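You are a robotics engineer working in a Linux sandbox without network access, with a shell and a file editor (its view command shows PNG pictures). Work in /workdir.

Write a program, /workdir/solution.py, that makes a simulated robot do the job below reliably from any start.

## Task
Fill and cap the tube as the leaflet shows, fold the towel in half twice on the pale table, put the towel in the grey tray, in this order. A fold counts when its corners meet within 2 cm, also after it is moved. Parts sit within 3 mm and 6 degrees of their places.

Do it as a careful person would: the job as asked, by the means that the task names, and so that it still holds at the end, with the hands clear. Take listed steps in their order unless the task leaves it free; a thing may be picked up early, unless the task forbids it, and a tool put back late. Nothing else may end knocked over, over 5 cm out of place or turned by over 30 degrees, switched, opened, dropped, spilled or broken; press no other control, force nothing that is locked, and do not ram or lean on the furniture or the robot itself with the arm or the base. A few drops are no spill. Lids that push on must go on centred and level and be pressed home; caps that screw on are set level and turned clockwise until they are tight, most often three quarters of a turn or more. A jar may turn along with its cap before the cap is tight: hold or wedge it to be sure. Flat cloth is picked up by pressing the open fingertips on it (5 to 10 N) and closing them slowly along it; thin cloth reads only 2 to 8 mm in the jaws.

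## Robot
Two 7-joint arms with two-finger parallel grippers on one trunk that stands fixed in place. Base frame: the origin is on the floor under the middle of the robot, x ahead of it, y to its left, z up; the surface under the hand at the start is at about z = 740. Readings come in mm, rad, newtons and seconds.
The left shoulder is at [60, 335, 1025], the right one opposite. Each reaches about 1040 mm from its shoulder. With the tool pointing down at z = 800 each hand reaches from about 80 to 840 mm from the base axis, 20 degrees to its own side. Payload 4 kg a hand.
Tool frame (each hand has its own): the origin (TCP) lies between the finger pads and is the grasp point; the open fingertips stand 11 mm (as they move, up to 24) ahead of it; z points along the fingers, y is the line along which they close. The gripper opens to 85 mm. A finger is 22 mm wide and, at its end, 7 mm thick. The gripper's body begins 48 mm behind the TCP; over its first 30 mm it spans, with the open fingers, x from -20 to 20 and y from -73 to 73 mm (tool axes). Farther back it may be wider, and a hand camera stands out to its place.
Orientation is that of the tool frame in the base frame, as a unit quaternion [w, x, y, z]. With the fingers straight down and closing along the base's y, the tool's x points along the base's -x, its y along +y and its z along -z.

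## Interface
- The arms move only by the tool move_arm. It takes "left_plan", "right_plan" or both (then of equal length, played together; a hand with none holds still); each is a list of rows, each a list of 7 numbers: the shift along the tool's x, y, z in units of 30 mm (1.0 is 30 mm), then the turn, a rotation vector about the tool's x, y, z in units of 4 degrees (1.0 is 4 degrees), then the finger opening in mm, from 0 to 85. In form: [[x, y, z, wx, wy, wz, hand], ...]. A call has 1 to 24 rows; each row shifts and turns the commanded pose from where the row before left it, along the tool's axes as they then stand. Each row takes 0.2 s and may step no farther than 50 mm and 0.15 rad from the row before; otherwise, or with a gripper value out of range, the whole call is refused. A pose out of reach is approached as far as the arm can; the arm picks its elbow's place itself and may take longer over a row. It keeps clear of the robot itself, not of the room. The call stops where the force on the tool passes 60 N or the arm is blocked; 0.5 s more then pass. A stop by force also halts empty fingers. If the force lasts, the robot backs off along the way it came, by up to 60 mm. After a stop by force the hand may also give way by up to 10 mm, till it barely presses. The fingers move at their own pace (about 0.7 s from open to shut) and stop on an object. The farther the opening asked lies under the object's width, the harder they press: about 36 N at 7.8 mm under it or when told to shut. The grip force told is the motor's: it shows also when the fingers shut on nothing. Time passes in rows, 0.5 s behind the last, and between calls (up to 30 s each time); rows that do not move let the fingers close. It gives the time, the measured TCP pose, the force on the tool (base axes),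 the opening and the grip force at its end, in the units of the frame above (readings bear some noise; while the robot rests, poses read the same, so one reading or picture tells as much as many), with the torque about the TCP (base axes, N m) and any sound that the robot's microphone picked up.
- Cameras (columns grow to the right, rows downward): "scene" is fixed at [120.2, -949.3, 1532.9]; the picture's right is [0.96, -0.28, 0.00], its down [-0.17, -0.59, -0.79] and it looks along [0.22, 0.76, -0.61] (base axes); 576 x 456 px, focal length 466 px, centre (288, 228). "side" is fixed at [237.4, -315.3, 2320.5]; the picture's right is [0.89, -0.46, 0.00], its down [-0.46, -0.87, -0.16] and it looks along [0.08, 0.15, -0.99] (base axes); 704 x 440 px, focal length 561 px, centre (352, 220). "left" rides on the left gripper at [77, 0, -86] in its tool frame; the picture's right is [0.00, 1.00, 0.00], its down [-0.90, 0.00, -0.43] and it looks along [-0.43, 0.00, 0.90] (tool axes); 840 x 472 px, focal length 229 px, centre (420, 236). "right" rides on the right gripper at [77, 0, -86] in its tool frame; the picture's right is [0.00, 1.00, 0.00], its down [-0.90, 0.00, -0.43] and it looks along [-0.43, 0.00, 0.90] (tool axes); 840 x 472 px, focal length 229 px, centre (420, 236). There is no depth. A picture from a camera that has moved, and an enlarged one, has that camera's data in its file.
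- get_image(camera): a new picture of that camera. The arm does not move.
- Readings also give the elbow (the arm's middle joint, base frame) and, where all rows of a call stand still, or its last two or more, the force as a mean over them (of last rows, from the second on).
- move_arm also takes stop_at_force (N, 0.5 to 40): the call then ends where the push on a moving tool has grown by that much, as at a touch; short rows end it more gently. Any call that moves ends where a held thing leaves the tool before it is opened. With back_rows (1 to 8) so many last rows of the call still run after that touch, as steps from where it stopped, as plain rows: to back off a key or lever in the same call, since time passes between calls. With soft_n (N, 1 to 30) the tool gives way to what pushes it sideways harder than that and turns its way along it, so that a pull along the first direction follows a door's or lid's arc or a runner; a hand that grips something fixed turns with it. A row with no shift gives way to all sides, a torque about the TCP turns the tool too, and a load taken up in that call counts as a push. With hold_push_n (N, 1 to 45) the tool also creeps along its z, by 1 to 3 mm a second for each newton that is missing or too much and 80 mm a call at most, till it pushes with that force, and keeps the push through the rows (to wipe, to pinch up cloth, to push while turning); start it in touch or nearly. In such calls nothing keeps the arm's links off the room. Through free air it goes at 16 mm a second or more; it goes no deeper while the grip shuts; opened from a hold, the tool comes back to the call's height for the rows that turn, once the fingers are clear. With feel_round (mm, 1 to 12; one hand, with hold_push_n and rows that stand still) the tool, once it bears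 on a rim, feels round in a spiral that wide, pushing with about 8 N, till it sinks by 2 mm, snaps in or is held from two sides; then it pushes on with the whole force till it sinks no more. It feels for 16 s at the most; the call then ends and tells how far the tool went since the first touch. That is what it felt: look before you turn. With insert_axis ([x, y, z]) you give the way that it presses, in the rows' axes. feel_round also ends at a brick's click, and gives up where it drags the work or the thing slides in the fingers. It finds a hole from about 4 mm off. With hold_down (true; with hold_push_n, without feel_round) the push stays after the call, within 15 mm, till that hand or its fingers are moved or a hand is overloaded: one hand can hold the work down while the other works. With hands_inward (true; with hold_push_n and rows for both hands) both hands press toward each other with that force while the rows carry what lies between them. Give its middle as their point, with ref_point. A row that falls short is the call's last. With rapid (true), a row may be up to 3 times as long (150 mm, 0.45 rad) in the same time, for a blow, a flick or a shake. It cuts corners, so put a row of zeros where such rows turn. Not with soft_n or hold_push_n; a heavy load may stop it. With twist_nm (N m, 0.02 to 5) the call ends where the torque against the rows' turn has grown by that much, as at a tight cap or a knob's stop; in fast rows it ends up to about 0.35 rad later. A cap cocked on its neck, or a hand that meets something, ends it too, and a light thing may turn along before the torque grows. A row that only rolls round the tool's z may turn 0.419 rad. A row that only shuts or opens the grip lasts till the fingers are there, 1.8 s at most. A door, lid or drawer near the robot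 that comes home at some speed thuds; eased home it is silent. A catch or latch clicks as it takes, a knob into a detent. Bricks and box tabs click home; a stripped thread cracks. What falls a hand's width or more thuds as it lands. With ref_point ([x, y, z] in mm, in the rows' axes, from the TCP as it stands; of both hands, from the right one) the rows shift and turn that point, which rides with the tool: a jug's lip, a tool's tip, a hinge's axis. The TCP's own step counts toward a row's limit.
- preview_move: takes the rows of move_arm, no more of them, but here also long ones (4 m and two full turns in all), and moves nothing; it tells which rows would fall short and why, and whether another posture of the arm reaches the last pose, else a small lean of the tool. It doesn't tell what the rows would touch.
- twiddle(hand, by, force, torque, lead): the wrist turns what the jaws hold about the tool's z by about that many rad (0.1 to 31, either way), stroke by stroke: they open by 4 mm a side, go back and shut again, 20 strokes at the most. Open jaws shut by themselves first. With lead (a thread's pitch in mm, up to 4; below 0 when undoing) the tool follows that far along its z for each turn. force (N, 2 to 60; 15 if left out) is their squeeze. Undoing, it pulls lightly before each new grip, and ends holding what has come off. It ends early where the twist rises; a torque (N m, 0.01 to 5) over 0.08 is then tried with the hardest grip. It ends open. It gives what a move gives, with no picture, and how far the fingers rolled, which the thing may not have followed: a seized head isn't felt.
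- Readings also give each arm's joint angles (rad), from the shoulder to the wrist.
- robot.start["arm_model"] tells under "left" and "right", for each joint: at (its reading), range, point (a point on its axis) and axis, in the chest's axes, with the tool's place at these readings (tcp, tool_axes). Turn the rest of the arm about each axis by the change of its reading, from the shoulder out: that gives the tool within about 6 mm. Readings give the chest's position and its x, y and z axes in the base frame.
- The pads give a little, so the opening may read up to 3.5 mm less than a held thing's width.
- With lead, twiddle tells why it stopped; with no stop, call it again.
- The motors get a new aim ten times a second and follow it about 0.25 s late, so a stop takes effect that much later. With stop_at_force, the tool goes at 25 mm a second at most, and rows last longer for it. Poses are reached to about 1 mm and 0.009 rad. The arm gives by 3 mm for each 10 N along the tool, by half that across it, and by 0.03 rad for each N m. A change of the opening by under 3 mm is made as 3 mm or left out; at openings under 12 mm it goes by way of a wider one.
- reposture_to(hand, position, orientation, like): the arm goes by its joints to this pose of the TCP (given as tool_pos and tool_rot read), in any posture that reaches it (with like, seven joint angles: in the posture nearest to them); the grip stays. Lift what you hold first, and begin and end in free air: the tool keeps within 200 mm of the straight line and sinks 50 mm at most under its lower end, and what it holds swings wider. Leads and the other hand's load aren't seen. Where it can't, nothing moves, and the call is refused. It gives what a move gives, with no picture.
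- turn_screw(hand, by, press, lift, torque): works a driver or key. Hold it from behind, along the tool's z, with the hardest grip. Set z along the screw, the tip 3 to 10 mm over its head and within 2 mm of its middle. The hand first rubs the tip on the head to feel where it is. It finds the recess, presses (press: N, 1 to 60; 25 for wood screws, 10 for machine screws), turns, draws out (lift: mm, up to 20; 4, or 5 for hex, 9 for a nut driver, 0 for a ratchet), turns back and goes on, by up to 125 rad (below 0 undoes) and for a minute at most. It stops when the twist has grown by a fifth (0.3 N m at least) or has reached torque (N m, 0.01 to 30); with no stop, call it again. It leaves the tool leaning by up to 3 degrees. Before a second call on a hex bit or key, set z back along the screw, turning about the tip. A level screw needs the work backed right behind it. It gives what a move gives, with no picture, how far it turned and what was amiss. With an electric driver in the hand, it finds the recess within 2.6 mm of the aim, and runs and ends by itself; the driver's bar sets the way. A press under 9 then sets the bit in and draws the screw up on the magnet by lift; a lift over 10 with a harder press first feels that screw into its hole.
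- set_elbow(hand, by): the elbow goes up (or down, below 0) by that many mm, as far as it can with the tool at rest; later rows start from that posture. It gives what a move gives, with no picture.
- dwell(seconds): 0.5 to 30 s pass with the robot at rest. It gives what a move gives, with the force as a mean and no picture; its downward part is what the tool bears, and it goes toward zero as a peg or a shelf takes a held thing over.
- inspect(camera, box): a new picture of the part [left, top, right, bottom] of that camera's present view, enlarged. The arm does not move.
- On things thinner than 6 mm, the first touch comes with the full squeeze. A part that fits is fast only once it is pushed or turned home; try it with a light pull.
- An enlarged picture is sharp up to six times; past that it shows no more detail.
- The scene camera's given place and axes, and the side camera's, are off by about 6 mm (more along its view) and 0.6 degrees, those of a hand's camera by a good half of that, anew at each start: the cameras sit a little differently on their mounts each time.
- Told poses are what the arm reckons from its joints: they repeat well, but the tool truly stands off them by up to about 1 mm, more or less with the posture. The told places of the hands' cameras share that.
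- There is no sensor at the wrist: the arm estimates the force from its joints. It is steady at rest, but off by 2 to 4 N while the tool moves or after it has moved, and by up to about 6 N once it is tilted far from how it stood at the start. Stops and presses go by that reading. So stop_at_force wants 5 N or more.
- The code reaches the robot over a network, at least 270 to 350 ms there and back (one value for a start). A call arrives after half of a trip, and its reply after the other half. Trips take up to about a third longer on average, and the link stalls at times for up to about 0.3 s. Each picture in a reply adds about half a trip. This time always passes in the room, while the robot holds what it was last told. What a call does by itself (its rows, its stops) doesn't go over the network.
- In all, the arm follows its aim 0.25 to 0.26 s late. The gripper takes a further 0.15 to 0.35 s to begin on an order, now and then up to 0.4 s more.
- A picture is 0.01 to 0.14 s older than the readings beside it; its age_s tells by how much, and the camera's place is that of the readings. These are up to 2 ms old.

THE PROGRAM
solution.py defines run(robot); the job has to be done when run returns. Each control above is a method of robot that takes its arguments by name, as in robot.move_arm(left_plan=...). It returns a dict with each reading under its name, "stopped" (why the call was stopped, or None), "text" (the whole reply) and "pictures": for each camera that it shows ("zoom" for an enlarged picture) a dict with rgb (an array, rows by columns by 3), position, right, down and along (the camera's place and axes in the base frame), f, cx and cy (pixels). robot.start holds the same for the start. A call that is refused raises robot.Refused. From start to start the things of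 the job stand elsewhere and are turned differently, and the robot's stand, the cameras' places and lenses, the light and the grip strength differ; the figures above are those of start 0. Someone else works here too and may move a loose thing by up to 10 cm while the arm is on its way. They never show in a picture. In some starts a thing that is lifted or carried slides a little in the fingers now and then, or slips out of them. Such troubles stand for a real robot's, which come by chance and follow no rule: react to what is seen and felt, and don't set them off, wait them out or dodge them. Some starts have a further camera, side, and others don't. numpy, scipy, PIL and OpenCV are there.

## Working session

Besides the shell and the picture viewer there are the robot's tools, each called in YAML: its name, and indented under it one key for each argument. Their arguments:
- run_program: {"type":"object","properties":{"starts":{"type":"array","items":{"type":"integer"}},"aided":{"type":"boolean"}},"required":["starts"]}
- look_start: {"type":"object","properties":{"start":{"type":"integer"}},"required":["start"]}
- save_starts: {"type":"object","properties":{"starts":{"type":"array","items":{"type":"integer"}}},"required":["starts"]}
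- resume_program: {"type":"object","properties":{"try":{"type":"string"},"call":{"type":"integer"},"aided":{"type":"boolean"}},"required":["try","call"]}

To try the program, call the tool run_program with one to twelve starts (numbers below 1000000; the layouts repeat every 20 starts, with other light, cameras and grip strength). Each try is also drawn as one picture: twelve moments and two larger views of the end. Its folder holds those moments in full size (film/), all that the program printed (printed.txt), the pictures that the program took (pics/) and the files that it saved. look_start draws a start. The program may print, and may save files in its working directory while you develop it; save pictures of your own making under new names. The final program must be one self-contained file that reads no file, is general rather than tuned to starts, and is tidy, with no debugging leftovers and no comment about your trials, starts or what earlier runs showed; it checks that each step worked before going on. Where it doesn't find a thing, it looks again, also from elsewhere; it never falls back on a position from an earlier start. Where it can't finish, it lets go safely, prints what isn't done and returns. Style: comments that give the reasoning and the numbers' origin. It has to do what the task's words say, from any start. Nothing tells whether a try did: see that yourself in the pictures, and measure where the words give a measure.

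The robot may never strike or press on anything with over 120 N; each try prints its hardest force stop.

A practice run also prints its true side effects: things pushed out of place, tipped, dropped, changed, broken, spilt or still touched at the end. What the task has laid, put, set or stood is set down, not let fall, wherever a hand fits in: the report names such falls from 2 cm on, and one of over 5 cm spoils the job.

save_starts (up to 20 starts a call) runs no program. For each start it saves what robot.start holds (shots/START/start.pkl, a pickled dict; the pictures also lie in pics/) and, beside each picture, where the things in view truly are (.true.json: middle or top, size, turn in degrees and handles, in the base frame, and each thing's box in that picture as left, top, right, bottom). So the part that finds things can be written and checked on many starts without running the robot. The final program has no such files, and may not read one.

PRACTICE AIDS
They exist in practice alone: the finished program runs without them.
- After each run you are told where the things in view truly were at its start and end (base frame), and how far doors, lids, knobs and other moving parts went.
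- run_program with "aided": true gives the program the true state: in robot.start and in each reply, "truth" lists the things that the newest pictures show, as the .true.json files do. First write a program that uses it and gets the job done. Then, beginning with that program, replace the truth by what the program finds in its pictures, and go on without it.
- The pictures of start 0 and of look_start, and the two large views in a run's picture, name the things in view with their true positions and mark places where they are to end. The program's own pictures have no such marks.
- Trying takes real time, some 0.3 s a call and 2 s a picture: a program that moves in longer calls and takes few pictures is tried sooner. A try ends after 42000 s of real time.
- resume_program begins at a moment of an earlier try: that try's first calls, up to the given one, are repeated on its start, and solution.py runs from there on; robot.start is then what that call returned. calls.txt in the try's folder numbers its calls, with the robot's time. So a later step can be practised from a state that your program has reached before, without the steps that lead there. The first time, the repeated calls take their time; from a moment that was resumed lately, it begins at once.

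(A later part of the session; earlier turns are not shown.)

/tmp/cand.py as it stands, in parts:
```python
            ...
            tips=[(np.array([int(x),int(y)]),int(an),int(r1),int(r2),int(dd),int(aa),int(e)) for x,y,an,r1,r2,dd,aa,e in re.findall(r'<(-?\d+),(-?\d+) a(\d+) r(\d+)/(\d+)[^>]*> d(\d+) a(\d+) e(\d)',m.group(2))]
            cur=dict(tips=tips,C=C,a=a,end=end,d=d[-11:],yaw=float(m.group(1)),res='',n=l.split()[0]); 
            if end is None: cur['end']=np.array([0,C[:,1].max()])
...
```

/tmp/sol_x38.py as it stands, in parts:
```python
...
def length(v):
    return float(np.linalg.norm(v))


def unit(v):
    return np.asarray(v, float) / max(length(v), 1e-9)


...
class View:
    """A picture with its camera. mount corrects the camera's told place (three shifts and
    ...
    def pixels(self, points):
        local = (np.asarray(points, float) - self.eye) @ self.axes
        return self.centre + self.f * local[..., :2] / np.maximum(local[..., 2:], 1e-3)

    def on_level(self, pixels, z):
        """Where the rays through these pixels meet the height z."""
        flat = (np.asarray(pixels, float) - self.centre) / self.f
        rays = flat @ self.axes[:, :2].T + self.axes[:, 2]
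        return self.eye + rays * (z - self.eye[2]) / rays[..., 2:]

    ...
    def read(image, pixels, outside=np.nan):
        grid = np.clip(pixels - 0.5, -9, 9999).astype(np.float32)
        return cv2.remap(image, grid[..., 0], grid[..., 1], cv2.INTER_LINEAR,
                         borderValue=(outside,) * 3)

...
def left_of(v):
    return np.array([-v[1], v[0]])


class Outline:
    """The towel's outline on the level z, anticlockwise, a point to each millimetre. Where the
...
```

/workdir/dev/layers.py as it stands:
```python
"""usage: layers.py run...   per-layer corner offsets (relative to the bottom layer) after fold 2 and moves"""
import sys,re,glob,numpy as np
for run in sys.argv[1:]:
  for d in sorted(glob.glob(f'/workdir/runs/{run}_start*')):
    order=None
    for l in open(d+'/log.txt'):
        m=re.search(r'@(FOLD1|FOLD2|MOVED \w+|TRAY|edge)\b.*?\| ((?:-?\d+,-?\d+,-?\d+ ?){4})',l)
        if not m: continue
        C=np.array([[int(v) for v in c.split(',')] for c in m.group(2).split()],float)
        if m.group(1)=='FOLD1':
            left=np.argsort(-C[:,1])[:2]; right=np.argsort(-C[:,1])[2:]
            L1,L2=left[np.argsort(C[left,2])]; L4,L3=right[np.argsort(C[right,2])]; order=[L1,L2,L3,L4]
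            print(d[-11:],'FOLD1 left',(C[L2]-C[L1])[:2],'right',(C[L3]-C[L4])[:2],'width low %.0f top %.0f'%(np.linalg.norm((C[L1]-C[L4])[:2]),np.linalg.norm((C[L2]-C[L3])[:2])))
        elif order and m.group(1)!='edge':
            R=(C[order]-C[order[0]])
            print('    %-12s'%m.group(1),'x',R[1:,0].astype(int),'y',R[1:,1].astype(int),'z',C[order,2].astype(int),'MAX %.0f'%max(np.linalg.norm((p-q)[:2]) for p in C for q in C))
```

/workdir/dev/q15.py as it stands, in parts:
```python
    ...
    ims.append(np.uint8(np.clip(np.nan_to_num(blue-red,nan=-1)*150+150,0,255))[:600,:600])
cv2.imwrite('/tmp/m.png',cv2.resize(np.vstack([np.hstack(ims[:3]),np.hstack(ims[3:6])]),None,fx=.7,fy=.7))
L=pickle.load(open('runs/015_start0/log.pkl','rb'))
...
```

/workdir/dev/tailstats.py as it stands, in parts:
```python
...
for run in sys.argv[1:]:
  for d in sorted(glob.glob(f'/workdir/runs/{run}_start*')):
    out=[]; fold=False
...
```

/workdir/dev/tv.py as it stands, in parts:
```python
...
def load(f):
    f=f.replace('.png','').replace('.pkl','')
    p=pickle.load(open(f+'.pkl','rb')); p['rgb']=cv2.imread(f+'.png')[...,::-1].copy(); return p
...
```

```bash
cd /workdir && sed -i "s/yaw=float(m.group(1)),//; s/r'@tail (\\\\S+)(.\*)/r'@tail ()(.*)/" /tmp/cand.py && grep -n "@tail" /tmp/cand.py && python /tmp/cand.py
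```

```text
9:        m=re.search(r'@tail ()(.*)\| (.*)',l)
OK  N -2 d235 as40 ang90 run68/100 e0  L4.8 T359 + 038_start76 #225
OK  N -1 d215 as1 ang90 run89/126 e0  L4.8 T378 + 036_start65 #192
OK  N -1 d231 as1 ang91 run112/133 e0  L0.3 L4.1 T375 + 036_start72 #243
OK  N 0 d213 as3 ang96 run95/121 e0  L3.8 T371 + 036_start60 #223
OK  N 0 d238 as1 ang95 run94/137 e0  L4.4 T387 + 037_start78 #80
OK  N 0 d239 as28 ang92 run166/126 e1  L4.4 T395 + 038_start80 #216
OK  N 0 d264 as4 ang90 run90/94 e1  L4.3 T411 + 036_start64 #183
OK  N 1 d217 as6 ang90 run126/123 e0  L4.3 T378 + 036_start68 #176
OK  N 2 d277 as21 ang89 run250/184 e1  L3.9 T423 + 037_start71 #40
OK  N 3 d207 as7 ang88 run126/130 e0  L3.9 T372 + 037_start74 #50
OK  N 3 d208 as1 ang92 run134/124 e0  L4.0 T375 + 037_start88 #38
OK  N 4 d224 as27 ang92 run109/126 e0  L4.4 T373 + 037_start80 #37
OK  N 6 d245 as14 ang77 run261/58 e1  L4.4 T416 + 038_start76 #65
OK  N 9 d202 as3 ang90 run136/130 e0  L4.4 T375 + 036_start62 #212
OK  N 9 d218 as6 ang94 run61/133 e0  L4.1 T363 + 037_start77 #40
OK  N 9 d219 as9 ang100 run61/126 e0  L4.1 T378 - + 037_start82 #38
OK  N 9 d252 as13 ang108 run66/75 e1  L3.8 T413 + 038_start66 #233
OK  N 11 d261 as11 ang90 run181/67 e0  L4.4 T414 + 038_start79 #87
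OK  N 18 d221 as11 ang89 run69/112 e0  L4.0 T396 + 037_start75 #37
OK  N 28 d209 as3 ang98 run74/96 e0  L4.8 T364 + 038_start80 #85
OK  N 30 d223 as5 ang89 run159/154 e0  L3.9 T384 + 038_start74 #287
OK  N 30 d247 as7 ang96 run233/92 e1  L4.3 T392 + 038_start73 #133
OK  N 38 d221 as11 ang92 run159/99 e1  L4.4 T386 + 038_start63 #129
OK  N 50 d226 as18 ang85 run231/101 e1  L3.8 T404 + 036_start70 #186
OK  N 50 d232 as0 ang90 run129/70 e0  L4.4 T420 - + 036_start67 #193
OK  N 51 d237 as10 ang93 run208/79 e1  L4.8 T412 + 038_start66 #43
OK  N 55 d216 as4 ang90 run176/85 e0  L4.1 T377 + 038_start82 #80
OK  N 56 d174 as1 ang109 run71/139 e0  L4.4 T362 + 037_start81 #61
OK  N 56 d196 as4 ang91 run140/124 e0  L4.0 T374 + 038_start88 #38
OK  N 60 d199 as12 ang90 run115/141 e0  L3.9 T375 + 038_start74 #50
OK  N 77 d177 as17 ang91 run126/137 e0  L4.1 T382 + 036_start61 #206
OK  N 86 d159 as24 ang88 run128/181 e1  L4.4 T413 + 036_start69 #191
OK  N 92 d164 as17 ang93 run178/62 e0  L4.7 T386 + 036_start73 #323
OK  N 100 d193 as22 ang86 run120/158 e0  L4.3 T383 + 038_start73 #264
OK  N 112 d204 as3 ang89 run180/194 e1  L4.3 T414 + 038_start64 #37
OK  N 133 d170 as2 ang92 run83/106 e0  L3.9 T368 + 038_start69 #253
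OK  N 143 d163 as26 ang88 run92/182 e1  L4.4 T413 + 038_start69 #37
bad D -5 d275 as31 ang85 run128/73 e0  L2.3 T450 038_start71 #187
bad D -4 d267 as13 ang104 run57/92 e0  L0.0 L0.0 L0.0 036_start66 #261
bad D -4 d269 as16 ang85 run137/61 e1  L4.7 T448 038_start64 #222
bad D -3 d219 as2 ang76 run60/72 e0  L4.7 T448 038_start71 #148
bad D -3 d255 as25 ang86 run269/143 e0  L4.8 T451 038_start66 #213
bad D -2 d180 as36 ang89 run83/75 e0  L4.7 T448 038_start64 #202
bad D -2 d254 as43 ang92 run131/122 e0  L2.7 T451 038_start71 #167
bad D -1 d267 as17 ang90 run78/97 e0  L4.3 T450 038_start71 #40
bad D 0 d170 as26 ang89 run125/99 e0  L0.0 L0.0 L0.0 038_start64 #256
bad D 0 d249 as0 ang88 run73/104 e0  L4.0 T452 036_start73 #178
bad D 3 d264 as25 ang93 run359/91 e0  L4.3 T450 036_start73 #303
bad D 11 d261 as4 ang90 run82/97 e0  L4.0 T450 038_start73 #38
bad D 26 d244 as5 ang91 run69/93 e0  L4.0 T449 038_start63 #43
bad N -1 d225 as30 ang85 run73/129 e0  L4.8 T372 - - 038_start80 #37
bad N -1 d238 as11 ang94 run558/145 e0  L11.2 037_start78 #42
bad N 1 d221 as20 ang93 run222/135 e1  L5.2 038_start80 #198
bad N 2 d243 as1 ang95 run190/118 e0  L4.0 T395 - - 037_start76 #57
bad N 5 d208 as5 ang98 run66/132 e0  037_start81 #52
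bad N 31 d219 as0 ang106 run78/58 e0  037_start78 #64
bad N 55 d198 as8 ang87 run109/58 e0  L2.8 T399 - - 038_start88 #257
bad N 123 d205 as11 ang80 run482/107 e1  L4.5 036_start66 #178
bad f -104 d272 as40 ang93 run136/70 e0  L4.7 T427 - - 036_start73 #198
bad f -69 d274 as22 ang95 run244/122 e0  L6.3 036_start67 #174
bad f -6 d210 as29 ang72 run208/200 e0  L4.7 T383 - - 038_start88 #180
bad f -4 d239 as18 ang77 run503/69 e0  L4.3 T425 - - 038_start73 #104
bad f -4 d278 as32 ang81 run198/121 e0  L4.3 T449 038_start73 #83
bad f -3 d253 as28 ang96 run198/118 e0  L4.4 T449 038_start79 #42
bad f -2 d267 as42 ang105 run75/101 e0  L5.3 038_start88 #288
bad f -1 d217 as18 ang95 run512/93 e0  L7.2 038_start63 #85
bad f 3 d256 as28 ang97 run176/105 e1  L4.8 T450 038_start80 #65
bad f 9 d205 as24 ang99 run190/100 e1  L3.5 T406 - 038_start71 #267
bad f 9 d208 as0 ang91 run188/88 e0  L4.8 T418 - - 038_start63 #101
bad f 11 d248 as31 ang99 run82/101 e1  L4.3 T448 038_start82 #54
bad f 12 d234 as23 ang83 run130/92 e1  L6.1 038_start82 #38
bad f 15 d255 as6 ang96 run101/84 e0  L5.0 T404 - - 038_start73 #199
bad f 16 d245 as15 ang95 run74/114 e1  L3.9 T447 038_start71 #71
bad f 20 d174 as5 ang81 run140/96 e0  L4.7 T390 - - 036_start73 #267
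bad f 29 d244 as29 ang92 run207/65 e0  L3.5 T447 038_start71 #207
bad f 30 d200 as24 ang91 run204/130 e0  L4.3 T390 - - 038_start64 #174
bad f 30 d203 as2 ang94 run136/94 e1  L3.9 T404 - - 038_start71 #228
bad f 33 d199 as5 ang86 run272/127 e1  L13.4 036_start65 #176
bad f 38 d196 as6 ang94 run205/111 e0  L4.4 T395 - - 038_start69 #224
bad f 42 d223 as0 ang95 run84/125 e0  L5.3 038_start79 #70
bad f 53 d220 as4 ang97 run96/140 e1  L4.0 T449 038_start76 #36
bad f 55 d152 as5 ang104 run107/69 e0  L11.5 038_start88 #241
bad f 75 d143 as6 ang104 run74/112 e0  L4.4 T382 - - 038_start69 #189
bad f 80 d205 as5 ang104 run122/128 e1  L4.8 T356 - - 036_start66 #219
bad f 92 d203 as15 ang98 run98/147 e1  L4.7 T448 038_start71 #97
bad f 93 d194 as8 ang91 run178/161 e1  L5.4 036_start72 #220
bad f 102 d156 as12 ang107 run60/129 e1  L5.1 T336 - - 036_start72 #192
bad f 111 d158 as12 ang85 run73/69 e0  L2.8 T401 - - 036_start60 #195
bad f 141 d183 as13 ang103 run92/116 e1  L4.7 T335 - - 038_start73 #235
```

```bash
cd /workdir && sed -n '/def second_fold/,/FOLD2/p' dev/g_towel_v037.py | tail -16; python dev/layers.py 036 037 | grep -v MOVED; for r in 037 038; do for d in runs/${r}_start*; do grep -B5 '@FOLD2' $d/log.txt | grep -E '@edge|@down|@FOLD2' | tail -4| cut -c1-170; done; done | head -120
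```

```text
            return [tips_at(edge[0] + along * ahead - back * left_of(ahead), height, heading(ahead) + turned, lean * left_of(ahead))
                    for along, turned in ((inset, 0), (inset + span, -180))]

        # The lean puts one finger on the table and the other on two layers.
        self.reach_over(dict(zip(HANDS, poses(held, opening / 2 - bite, 0, 6))), opening)
        held = self.edge_seen(held, 1)
        if not self.pinch(dict(zip(HANDS, poses(held, opening / 2 - bite, 0, 6))), opening, 2, 8, least=3.6):
            raise Amiss("both layers of the edge could not be taken")
        self.both([poses(held, -48, 45), poses(held, half - free + 5, free - half + 3)], 15)
        # The lower layer's edge springs ahead when it is let go, and is to lie a little short.
        for way in (((half + 5, free - half), (98, 70)), ((70, 42), (50, 32))):
            lying = self.edge_seen(lying, -1)
            self.both([poses(lying, *point) for point in way], 15)
        note('@down')
        self.let_go(HANDS, 70)
        note('@FOLD2')
036_start60 FOLD1 left [10.  8.] right [ 2. 19.] width low 279 top 268
036_start62 FOLD1 left [ 9. 13.] right [ 2. 16.] width low 274 top 270
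036_start64 FOLD1 left [17.  9.] right [10. 20.] width low 277 top 266
    FOLD2        x [18  7 -2] y [12 12  7] z [ 0  5  9 19] MAX 22
    TRAY         x [15  5 -6] y [17 12  3] z [ 4  9 13 15] MAX 25
036_start65 FOLD1 left [ 8. 13.] right [ 5. 21.] width low 278 top 270
    FOLD2        x [ 9 -3 -7] y [12  7  7] z [ 0  4  5 19] MAX 17
    TRAY         x [-114 -128 -142] y [15  7 -4] z [3 4 4 8] MAX 142
036_start67 FOLD1 left [61.  7.] right [70. 12.] width low 278 top 273
036_start68 FOLD1 left [ 8. 12.] right [ 4. 15.] width low 276 top 273
    FOLD2        x [ 9 -1 -6] y [11 12  4] z [ 0  5 11 20] MAX 17
    TRAY         x [-141 -155 -158] y [19 15  4] z [ 4  4  8 13] MAX 158
036_start69 FOLD1 left [ 8. 14.] right [ 0. 20.] width low 274 top 268
    FOLD2        x [7 3 6] y [13 14 10] z [ 0  2 10 27] MAX 15
    TRAY         x [ 6 11 13] y [17 19 16] z [ 4  4 13 23] MAX 22
036_start70 FOLD1 left [5. 8.] right [ 0. 18.] width low 274 top 264
    FOLD2        x [ 6 -2 -1] y [ 8 12  8] z [ 0  0 10 25] MAX 12
036_start72 FOLD1 left [4. 9.] right [ 8. 26.] width low 277 top 260
    FOLD2        x [ 4  4 -5] y [ 9 10  4] z [ 0  5 11 22] MAX 11
    TRAY         x [ 4  8 -7] y [10 10  1] z [ 4  7 13 21] MAX 17
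037_start71 FOLD1 left [68.  0.] right [51.  9.] width low 272 top 264
037_start74 FOLD1 left [3. 7.] right [-2. 14.] width low 277 top 270
    FOLD2        x [4 3 4] y [  8   5 -11] z [ 0  5 11 23] MAX 19
037_start75 FOLD1 left [ 4. 10.] right [ 3. 14.] width low 276 top 272
    FOLD2        x [ 3  4 -1] y [ 9 12 -4] z [ 0  5 11 23] MAX 17
037_start77 FOLD1 left [7. 8.] right [ 0. 17.] width low 279 top 270
    FOLD2        x [6 2 0] y [ 9 10  0] z [ 0  6 11 23] MAX 11
037_start78 FOLD1 left [5. 9.] right [ 2. 16.] width low 277 top 270
    FOLD2        x [2 4 2] y [ 9 11 -2] z [ 0  4 10 23] MAX 13
037_start80 FOLD1 left [61.  5.] right [63. 11.] width low 276 top 270
    FOLD2        x [  5 116   7] y [  4 -49  -7] z [ 0  8 10 12] MAX 126
037_start81 FOLD1 left [5. 7.] right [ 7. 18.] width low 278 top 267
    FOLD2        x [ 4 12  5] y [ 6 14 -3] z [ 0  8  7 22] MAX 18
037_start82 FOLD1 left [6. 5.] right [ 0. 14.] width low 277 top 268
    FOLD2        x [4 1 2] y [  5   6 -11] z [ 0  5 11 23] MAX 17
037_start88 FOLD1 left [54.  7.] right [62. 15.] width low 280 top 272
#108 t242 @edge [263.6  24.2] [489.4  27.6] | 266,30,5 260,-128,135 263,-130,106 263,23,0
#111 t246 @edge [263.2  22.4] [489.4  25.6] | 266,30,5 267,-74,97 269,-76,67 263,23,0
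#112 t249 @down | 268,33,5 266,-27,59 269,-29,30 265,25,0 | l 282,-27,29 w6.3/26 r 470,-25,29 w9.6/34
#114 t253 @FOLD2 | 268,33,5 267,30,11 268,14,23 264,25,0 MAX 19
#97 t231 @edge [303.6  -8.5] [532.5 -14.3] | 309,-16,12 309,-176,134 306,-179,105 305,-25,0
#100 t235 @edge [303.1 -10.9] [532.1 -15. ] | 309,-16,12 306,-105,94 303,-108,65 306,-25,0
#101 t239 @down | 310,-11,8 308,-61,56 305,-64,28 307,-20,0 | l 320,-62,29 w6.9/22 r 509,-65,30 w12.9/34
#103 t242 @FOLD2 | 309,-11,5 310,-8,11 305,-24,23 306,-20,0 MAX 17
#97 t228 @edge [304.5  97. ] [528.1  92.2] | 307,89,12 306,-67,134 305,-72,107 300,80,0
#100 t232 @edge [303.9  95.3] [528.6  92.1] | 307,89,12 303,1,94 301,-4,68 300,80,0
#101 t236 @down | 308,91,13 303,48,56 301,43,30 300,82,0 | l 320,45,29 w6.7/21 r 505,42,29 w11.1/29
#103 t239 @FOLD2 | 306,91,6 302,92,11 300,82,23 300,82,0 MAX 11
#137 t324 @edge [305.8   8.9] [531.7   8.4] | 309,6,10 309,-152,135 308,-156,105 305,-3,0
#140 t328 @edge [305.1   7.8] [531.1   6.9] | 309,6,10 311,-88,96 310,-92,67 305,-3,0
#141 t331 @down | 310,8,10 309,-41,59 309,-44,30 306,-1,0 | l 323,-42,30 w6.8/24 r 512,-43,28 w12.4/29
#143 t335 @FOLD2 | 308,8,4 310,10,10 308,-3,23 306,-1,0 MAX 13
#97 t221 @edge [304.2  53.5] [530.4  46.8] | 308,48,9 431,-59,11 303,-114,106 303,43,0
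#100 t224 @edge [305.9  54.1] [531.9  44.8] | 308,48,8 417,-14,15 304,-46,66 303,43,0
#101 t228 @down | 308,48,9 418,-5,11 308,3,28 303,44,0 | l 322,3,28 w4.4/28 r 503,-4,29 w12.8/26
#103 t233 @FOLD2 | 308,48,8 419,-5,10 310,37,12 303,44,0 MAX 126
#120 t270 @edge [304.6  24.9] [528.6  26.4] | 303,19,13 312,-139,136 307,-141,107 299,12,0
#123 t275 @edge [303.6  21.8] [527.2  27. ] | 303,19,13 311,-74,96 305,-76,67 299,12,0
#124 t278 @down | 305,21,14 312,-28,58 306,-30,30 299,15,0 | l 323,-27,29 w6.0/43 r 507,-24,29 w11.2/37
#126 t282 @FOLD2 | 303,21,8 311,29,7 304,12,22 299,15,0 MAX 18
#100 t238 @edge [300.6  -6.2] [519.5  -8.3] | 303,-1,11 298,-156,138 299,-159,106 298,-6,0
#103 t242 @edge [301.4  -5.5] [520.5  -9.6] | 303,-1,11 299,-103,100 300,-106,68 298,-6,0
#104 t245 @down | 304,1,11 300,-54,61 301,-57,29 299,-4,0 | l 319,-55,29 w6.4/30 r 502,-60,29 w9.6/34
#106 t248 @FOLD2 | 303,1,5 300,2,11 301,-15,23 299,-4,0 MAX 17
#101 t246 @edge [324.2  34.5] [551.2  29.8] | 315,-134,122 331,29,11 324,21,0 326,-136,105
#104 t250 @edge [324.9  33.9] [552.8  30.2] | 321,-63,82 331,27,11 325,18,0 332,-67,66
#105 t253 @down | 323,-2,44 325,27,11 320,18,0 334,-5,28 | l 342,-2,29 w6.8/13 r 529,-5,30 w7.6/17
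#107 t257 @FOLD2 | 323,32,12 324,27,5 320,17,0 331,32,25 MAX 19
#108 t270 @edge [320.9 -18. ] [550.9 -24.1] | 324,-179,137 325,-23,11 322,-27,0 322,-180,103
#111 t274 @edge [320.4 -18.9] [551.3 -24.7] | 325,-117,99 325,-23,11 322,-27,0 323,-118,65
#112 t277 @down | 327,-55,62 322,-20,7 319,-25,0 324,-57,28 | l 337,-56,30 w6.7/16 r 528,-60,29 w10.2/20
#114 t281 @FOLD2 | 328,-1,9 321,-21,5 319,-25,0 324,-19,26 MAX 26
#97 t230 @edge [320.5  50.3] [546.7  47.2] | 319,-112,132 324,45,7 318,37,0 322,-115,106
#100 t234 @edge [319.6  48.8] [545.7  46.4] | 318,-47,94 324,45,7 318,37,0 321,-50,67
#101 t238 @down | 318,14,55 324,50,6 318,42,0 321,12,29 | l 337,13,29 w6.9/23 r 524,10,29 w12.9/24
#103 t241 @FOLD2 | 318,60,9 324,50,3 318,41,0 320,47,26 MAX 19
#112 t246 @edge [255.7  21.1] [480.5  35.3] | 257,24,10 262,-129,132 257,-133,106 253,17,0
#115 t250 @edge [253.3  17. ] [479.5  34.7] | 257,24,10 266,-74,93 262,-79,67 253,17,0
#116 t253 @down | 257,26,10 261,-17,54 257,-22,28 252,19,0 | l 274,-18,29 w6.3/25 r 462,-3,29 w11.7/37
#118 t257 @FOLD2 | 256,26,6 255,24,12 254,17,23 252,19,0 MAX 9
#126 t299 @edge [306.  -28.2] [528.9 -27.6] | 307,-184,131 307,-37,9 300,-46,0 307,-187,107
#129 t302 @edge [303.  -31.6] [525.9 -26.8] | 304,-125,92 307,-37,9 300,-46,0 304,-129,67
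#130 t305 @down | 303,-68,54 307,-36,9 300,-46,0 303,-71,29 | l 322,-68,29 w6.4/28 r 501,-63,30 w12.4/25
#132 t309 @FOLD2 | 296,-28,11 306,-36,5 300,-46,0 300,-34,26 MAX 18
#148 t351 @edge [300.9  25.6] [528.6  28.4] | 304,17,12 308,-137,138 306,-141,108 298,10,0
#151 t354 @edge [299.5  23.7] [527.5  27.8] | 304,18,12 306,-72,98 304,-76,68 298,10,0
#152 t358 @down | 303,19,10 303,-11,61 302,-15,30 298,12,0 | l 318,-12,29 w6.8/19 r 506,-8,30 w12.8/29
#154 t361 @FOLD2 | 303,19,5 303,36,3 300,25,21 298,11,0 MAX 25
#281 t658 @edge [322.2  66.2] [546.2  63.6] | 327,60,11 330,-91,137 316,-92,107 323,59,6
#284 t661 @edge [322.8  66.4] [547.4  63.1] | 327,60,11 337,-32,98 323,-34,68 323,59,6
#285 t664 @down | 327,60,11 340,31,61 325,29,31 323,60,6 | l 341,31,30 w5.6/29 r 525,27,29 w7.2/23
#287 t668 @FOLD2 | 326,60,9 344,87,4 326,73,18 322,60,4 MAX 35
#142 t354 @edge [303.1  -4.4] [527.1 -13.1] | 312,-6,7 307,-159,126 306,-163,105 303,-15,0
#145 t358 @edge [303.7  -2.6] [528.6 -15.6] | 312,-4,7 302,-100,87 300,-104,66 303,-13,0
#146 t361 @down | 313,-1,6 305,-37,50 303,-41,29 304,-10,0 | l 320,-40,29 w6.4/30 r 502,-49,29 w8.7/34
#148 t365 @FOLD2 | 313,-1,5 302,4,10 305,-2,27 304,-10,0 MAX 14
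#101 t241 @edge [311.7  57.9] [532.7  60.8] | 311,60,5 315,-93,139 314,-96,106 310,58,0
#104 t244 @edge [311.4  57.5] [534.4  57.8] | 311,60,5 313,-39,100 312,-42,67 310,58,0
#105 t248 @down | 312,65,5 312,21,62 311,18,29 311,62,0 | l 330,21,29 w6.5/26 r 511,22,29 w8.4/32
#107 t251 @FOLD2 | 312,65,5 311,79,7 310,62,21 311,62,0 MAX 17
```

```bash
cd /workdir && cat dev/tv.py; cat dev/pv.py; ls runs/038_start74/11[0-9]*.png runs/038_start64/10[0-9]*.png
```

```text
import sys,glob,pickle,json
exec(open('/workdir/src/a_geom.py').read()+open('/workdir/src/b_view.py').read()+open('/workdir/src/c_parts.py').read()+open('/workdir/src/d_arms.py').read()+open('/workdir/src/f_cloth.py').read())
def load(f):
    f=f.replace('.png','').replace('.pkl','')
    p=pickle.load(open(f+'.pkl','rb')); p['rgb']=cv2.imread(f+'.png')[...,::-1].copy(); return p
def draw(view,rings,k=2):
    im=cv2.resize(view.rgb,None,fx=k,fy=k,interpolation=cv2.INTER_CUBIC)
    for r in rings:
        if r.view is view:
            for u in view.pixels(r.points)*k: cv2.circle(im,(int(u[0]),int(u[1])),1,(255,0,255),-1)
    return im
"""usage: pv.py out cols scale regex rundir...   plan views of the pictures at log lines matching regex"""
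exec(open('/workdir/dev/tv.py').read())
import re,os
def plan_img(f,z=745,k=0.6,low=(170,-480),high=(650,190),label='',mount=None):
    p=load(f); v=View(p) if mount is None else View(p,mount)
    low,high=np.array(low),np.array(high)
    im=v.plan(v.rgb,z,low,high,0)[::-1,::-1].copy()   # up = +x, left = +y
    im=cv2.resize(im,None,fx=k,fy=k,interpolation=cv2.INTER_AREA)
    im=np.uint8(255*(im/255.)**0.7)
    def px(q): return tuple(np.int32(((high-np.array(q[:2]))*k)[::-1]))
    for t in p['truth']:
        if t['name']=='towel':
            for i,c in enumerate(t['own_corners']):
                if c[2]<900:
                    q=v.on_level(v.pixels(np.array(c)),z); cv2.circle(im,px(q),2,(255,0,0),-1); cv2.putText(im,str(i),tuple(np.add(px(q),(3,-2))),0,0.4,(255,255,0),1)
    cv2.putText(im,label,(2,11),0,0.4,(255,0,0),1)
    return im
if __name__=='__main__':
    out,cols,k,rx=sys.argv[1],int(sys.argv[2]),float(sys.argv[3]),sys.argv[4]
    ims=[]
    for d in sys.argv[5:]:
        for l in open(f'/workdir/runs/{d}/log.txt'):
            if re.search(rx,l) and l.startswith('#'):
                n=int(l.split()[0][1:]); f=glob.glob(f'/workdir/runs/{d}/{n:03d}_*.pkl')
                if f: ims.append(plan_img(f[0],k=k,label=d[-2:]+' '+' '.join(l.split()[0:1]+l.split()[2:4])))
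    while len(ims)%cols: ims.append(ims[0]*0)
    cv2.imwrite(out,np.vstack([np.hstack(ims[i:i+cols]) for i in range(0,len(ims),cols)])[...,::-1]); print(len(ims))
runs/038_start64/100_left.png
runs/038_start64/101_right.png
runs/038_start64/103_left.png
runs/038_start64/104_right.png
runs/038_start74/111_left.png
runs/038_start74/112_right.png
runs/038_start74/114_left.png
runs/038_start74/115_right.png
```

```bash
cd /workdir && cat > /tmp/q.py <<'E'
exec(open('/workdir/dev/tv.py').read())
import re
def mounts(d):
    M=[np.array([float(x) for x in re.search(r'mount \[(.*?)\]',l).group(1).split()]) for l in open(d+'/log.txt') if ' mount [' in l]
    dz=[float(l.split()[-1]) for l in open(d+'/log.txt') if ' dz ' in l]
    m=M[0].copy()
    return dict(left=m,right=M[1]),dz
ims=[]
for run in ('037','038'):
  for d in sorted(glob.glob(f'/workdir/runs/{run}_start*')):
    L=open(d+'/log.txt').readlines(); M,dz=mounts(d)
    for i,l in enumerate(L):
        if '@FOLD2' in l:
            e=[x for x in L[:i] if '@edge' in x][-1]; n=int(e.split()[0][1:])
            p=load(f'{d}/{n-1:03d}_left'); v=View(p,M['left'])
            C=np.array([t for t in p['truth'] if t['name']=='towel'][0]['own_corners'])
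            c=C[np.argmin(C[:,2])]; low=np.int32(c[:2]-[20,35]); high=low+[110,70]
            k=4
            x,y=np.meshgrid(np.arange(low[0],high[0],1/k),np.arange(low[1],high[1],1/k),indexing='ij')
            im=View.read(v.rgb,v.pixels(np.stack([x,y,0*x+746],-1)),0)[::-1,::-1].copy()
            for q in C:
                if q[2]<770:
                    w=v.on_level(v.pixels(q),746); cv2.circle(im,tuple(np.int32((high-w[:2])[::-1]*k)),3,(255,0,0),-1); cv2.circle(im,tuple(np.int32((high-q[:2])[::-1]*k)),3,(255,255,0),1)
            cv2.putText(im,d[-11:],(2,12),0,0.4,(255,0,0),1); ims.append(im)
while len(ims)%6: ims.append(ims[0]*0)
cv2.imwrite('/tmp/m.png',np.vstack([np.hstack(ims[i:i+6]) for i in range(0,len(ims),6)])[...,::-1])
E
python /tmp/q.py
```

```text
(no output)
```

View /tmp/m.png

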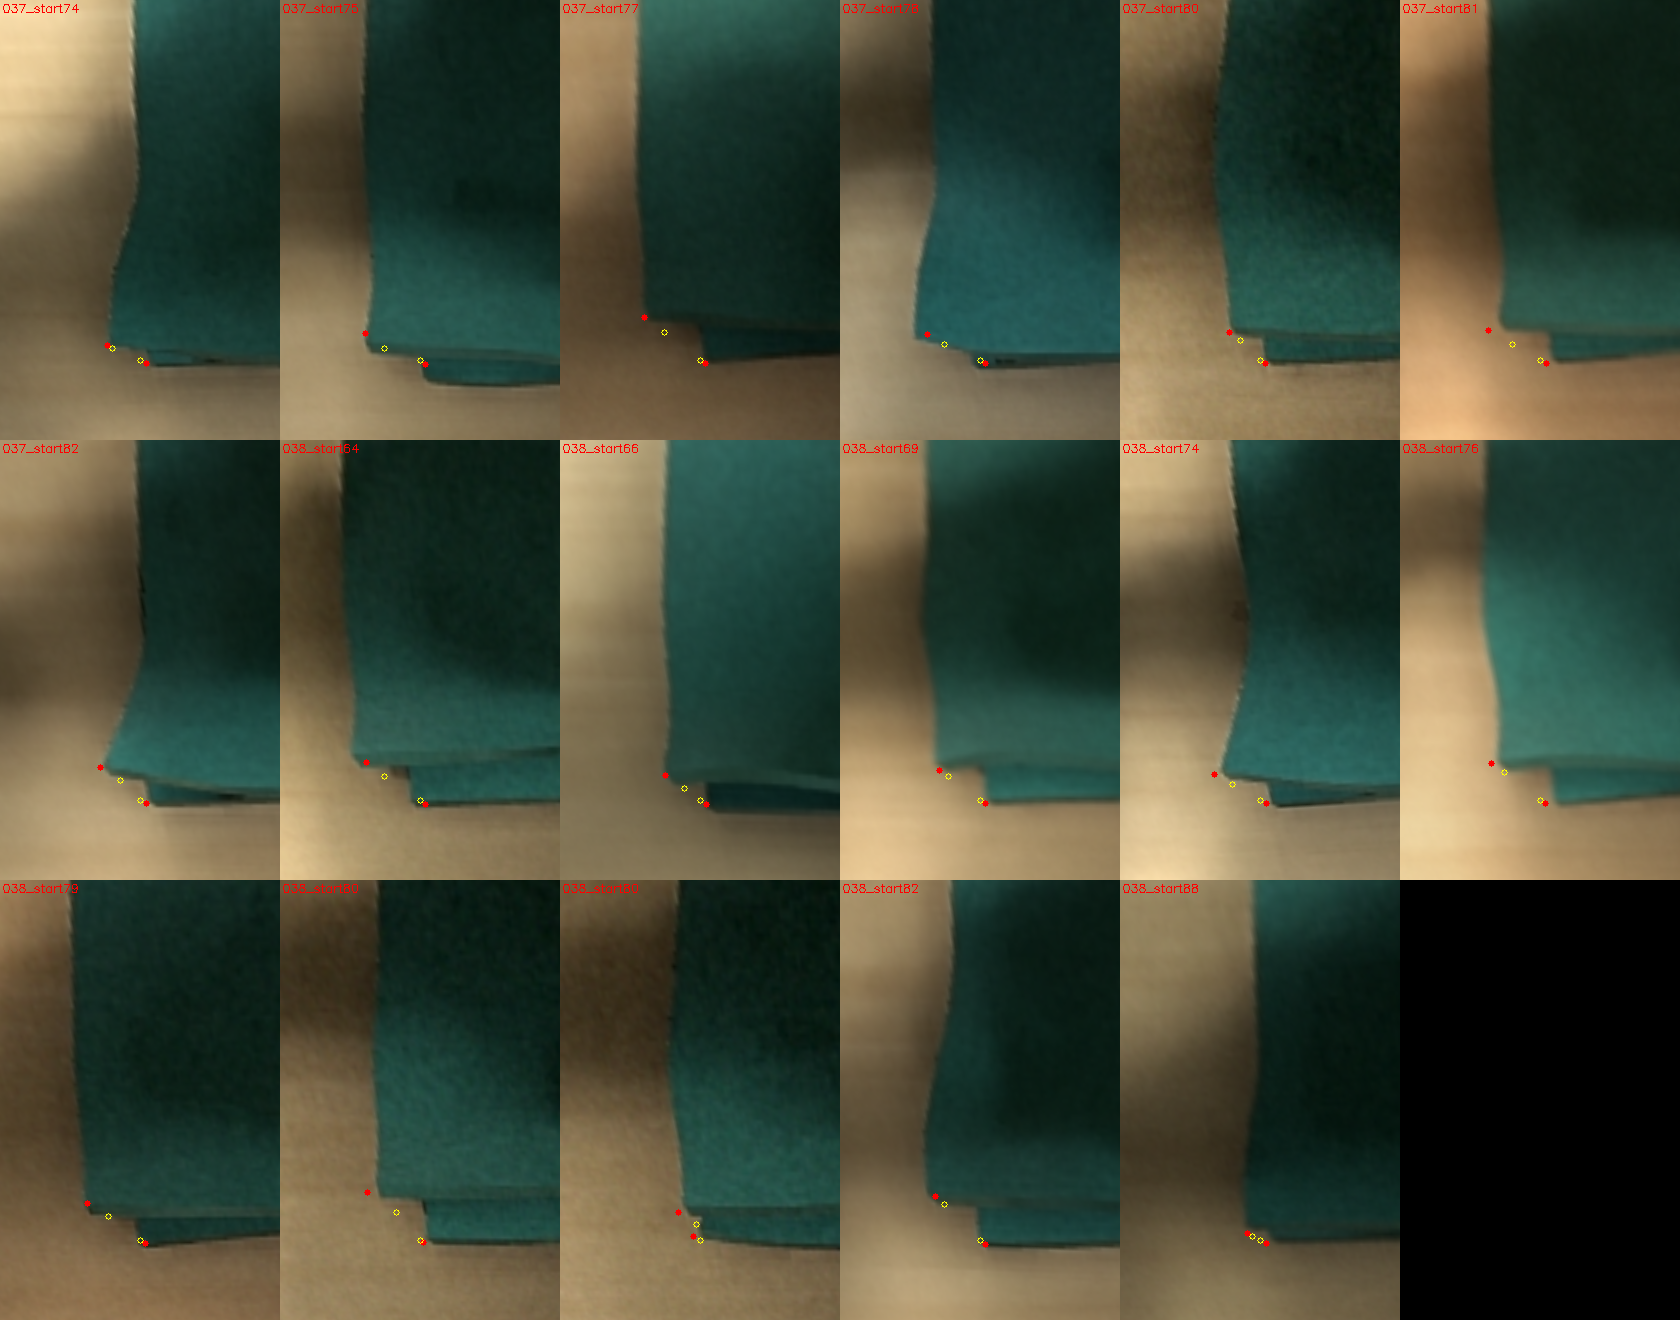

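```bash
cd /workdir && cat > /tmp/q2.py <<'E'
exec(open('/tmp/q.py').read().split('ims=[]')[0])
R=[]
for run in ('036','037','038'):
  for d in sorted(glob.glob(f'/workdir/runs/{run}_start*')):
    L=open(d+'/log.txt').readlines()
    try: M,dz=mounts(d)
    except Exception: continue
    for i,l in enumerate(L):
        if '@FOLD2' in l:
            e=[x for x in L[:i] if '@edge' in x][-1]; n=int(e.split()[0][1:])
            p=load(f'{d}/{n-1:03d}_left'); v=View(p,M['left'])
            if dz: v.eye[2]+=dz[0]
            C=np.array([t for t in p['truth'] if t['name']=='towel'][0]['own_corners'])
            lo=C[np.argsort(C[:,2])[:2]]; 
            if length(lo[0]-lo[1])>40: continue
            mid=lo.mean(0)[:2]
            E=[np.array([float(x) for x in s.split()]) for s in re.findall(r'\[(.*?)\]',e)]; ahead=unit(E[1]-E[0]); inw=-left_of(ahead)
            o=Outline(v,CLOTH+3,mid)
            P=o.points[np.linalg.norm(o.points-E[0],axis=1)<35]
            r=[]
            for k in (0.25,0.4):
                a=P[np.argmin(P@(ahead+k*inw))]; b=P[np.argmin(P@(inw+k*ahead))]; r+=[*((a+b)/2-mid)]
            R.append(r+[*(E[0]-mid)]); print(d[-11:],np.round(R[-1],1),(lo[1]-lo[0]).round(),dz)
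print(np.mean(R,0).round(1),np.std(R,0).round(1))
E
python /tmp/q2.py
```

```text
Traceback (most recent call last):
  File "/tmp/q2.py", line 10, in <module>
    e=[x for x in L[:i] if '@edge' in x][-1]; n=int(e.split()[0][1:])
      ~~~~~~~~~~~~~~~~~~~~~~~~~~~~~~~~~~^^^^
IndexError: list index out of range
```

```bash
cd /workdir && sed -i "s/('036','037','038')/('037','038')/" /tmp/q2.py && python /tmp/q2.py
```

```text
037_start74 [ 1.5 -3.   1.2 -2.7 -1.3 -4.1] [3. 7. 5.] [0.3]
037_start75 [-0.2 -0.  -0.1  0.5 -4.4  9.6] [ 3.  9. 12.] [2.7]
037_start77 [ 4.7  0.3  4.8  0.7  0.4 10.8] [ 7.  9. 12.] [1.6]
037_start78 [ 1.4  2.4  1.1  2.7 -1.9  6.3] [ 4.  9. 10.] [-0.6]
037_start80 [ 5.2 -1.3  3.  -1.4  0.4  8.6] [5. 5. 8.] [0.1]
037_start81 [ 5.5 -1.1  5.5 -1.1  2.6  6.3] [ 4.  7. 13.] [3.8]
037_start82 [ 3.3 -0.5  3.4 -0.   0.9 -2. ] [ 5.  5. 11.] [2.9]
038_start64 [ 2.2  0.9  1.9  1.2 -3.1 11.4] [ 6.  9. 11.] [-3.5]
038_start66 [ 1.7 -1.5  1.2 -1.6 -3.1  6.1] [ 3.  4. 11.] [-1.0]
038_start69 [ 3.  -2.1  2.6 -2.2 -1.4  7.8] [6. 8. 7.] [-0.3]
038_start74 [ 2.2 -1.9  2.2 -1.9 -1.7 -3.5] [ 4.  7. 10.] [1.0]
038_start76 [ 3.7 -1.6  3.7 -1.6 -0.5  9.9] [7. 9. 9.] [4.1]
038_start79 [ 1.9 -0.   2.   0.5 -1.5  9.7] [ 6.  8. 12.] [-0.4]
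038_start80 [ 4.2 -0.2  4.4  0.2 -1.8  8.6] [ 7.  6. 15.] [1.9]
038_start80 [ 4.8 -0.4  4.5 -0.  -2.2  6.9] [4. 1. 5.] [1.9]
038_start82 [ 2.  -1.   1.7 -0.7 -3.8  5.9] [9. 9. 7.] [-1.7]
038_start88 [ 3.1 -2.   3.1 -2.   0.9 -1.5] [1. 2. 5.] [1.1]
[ 3.  -0.8  2.7 -0.6 -1.3  5.7] [1.5 1.3 1.5 1.4 1.8 5. ]
```

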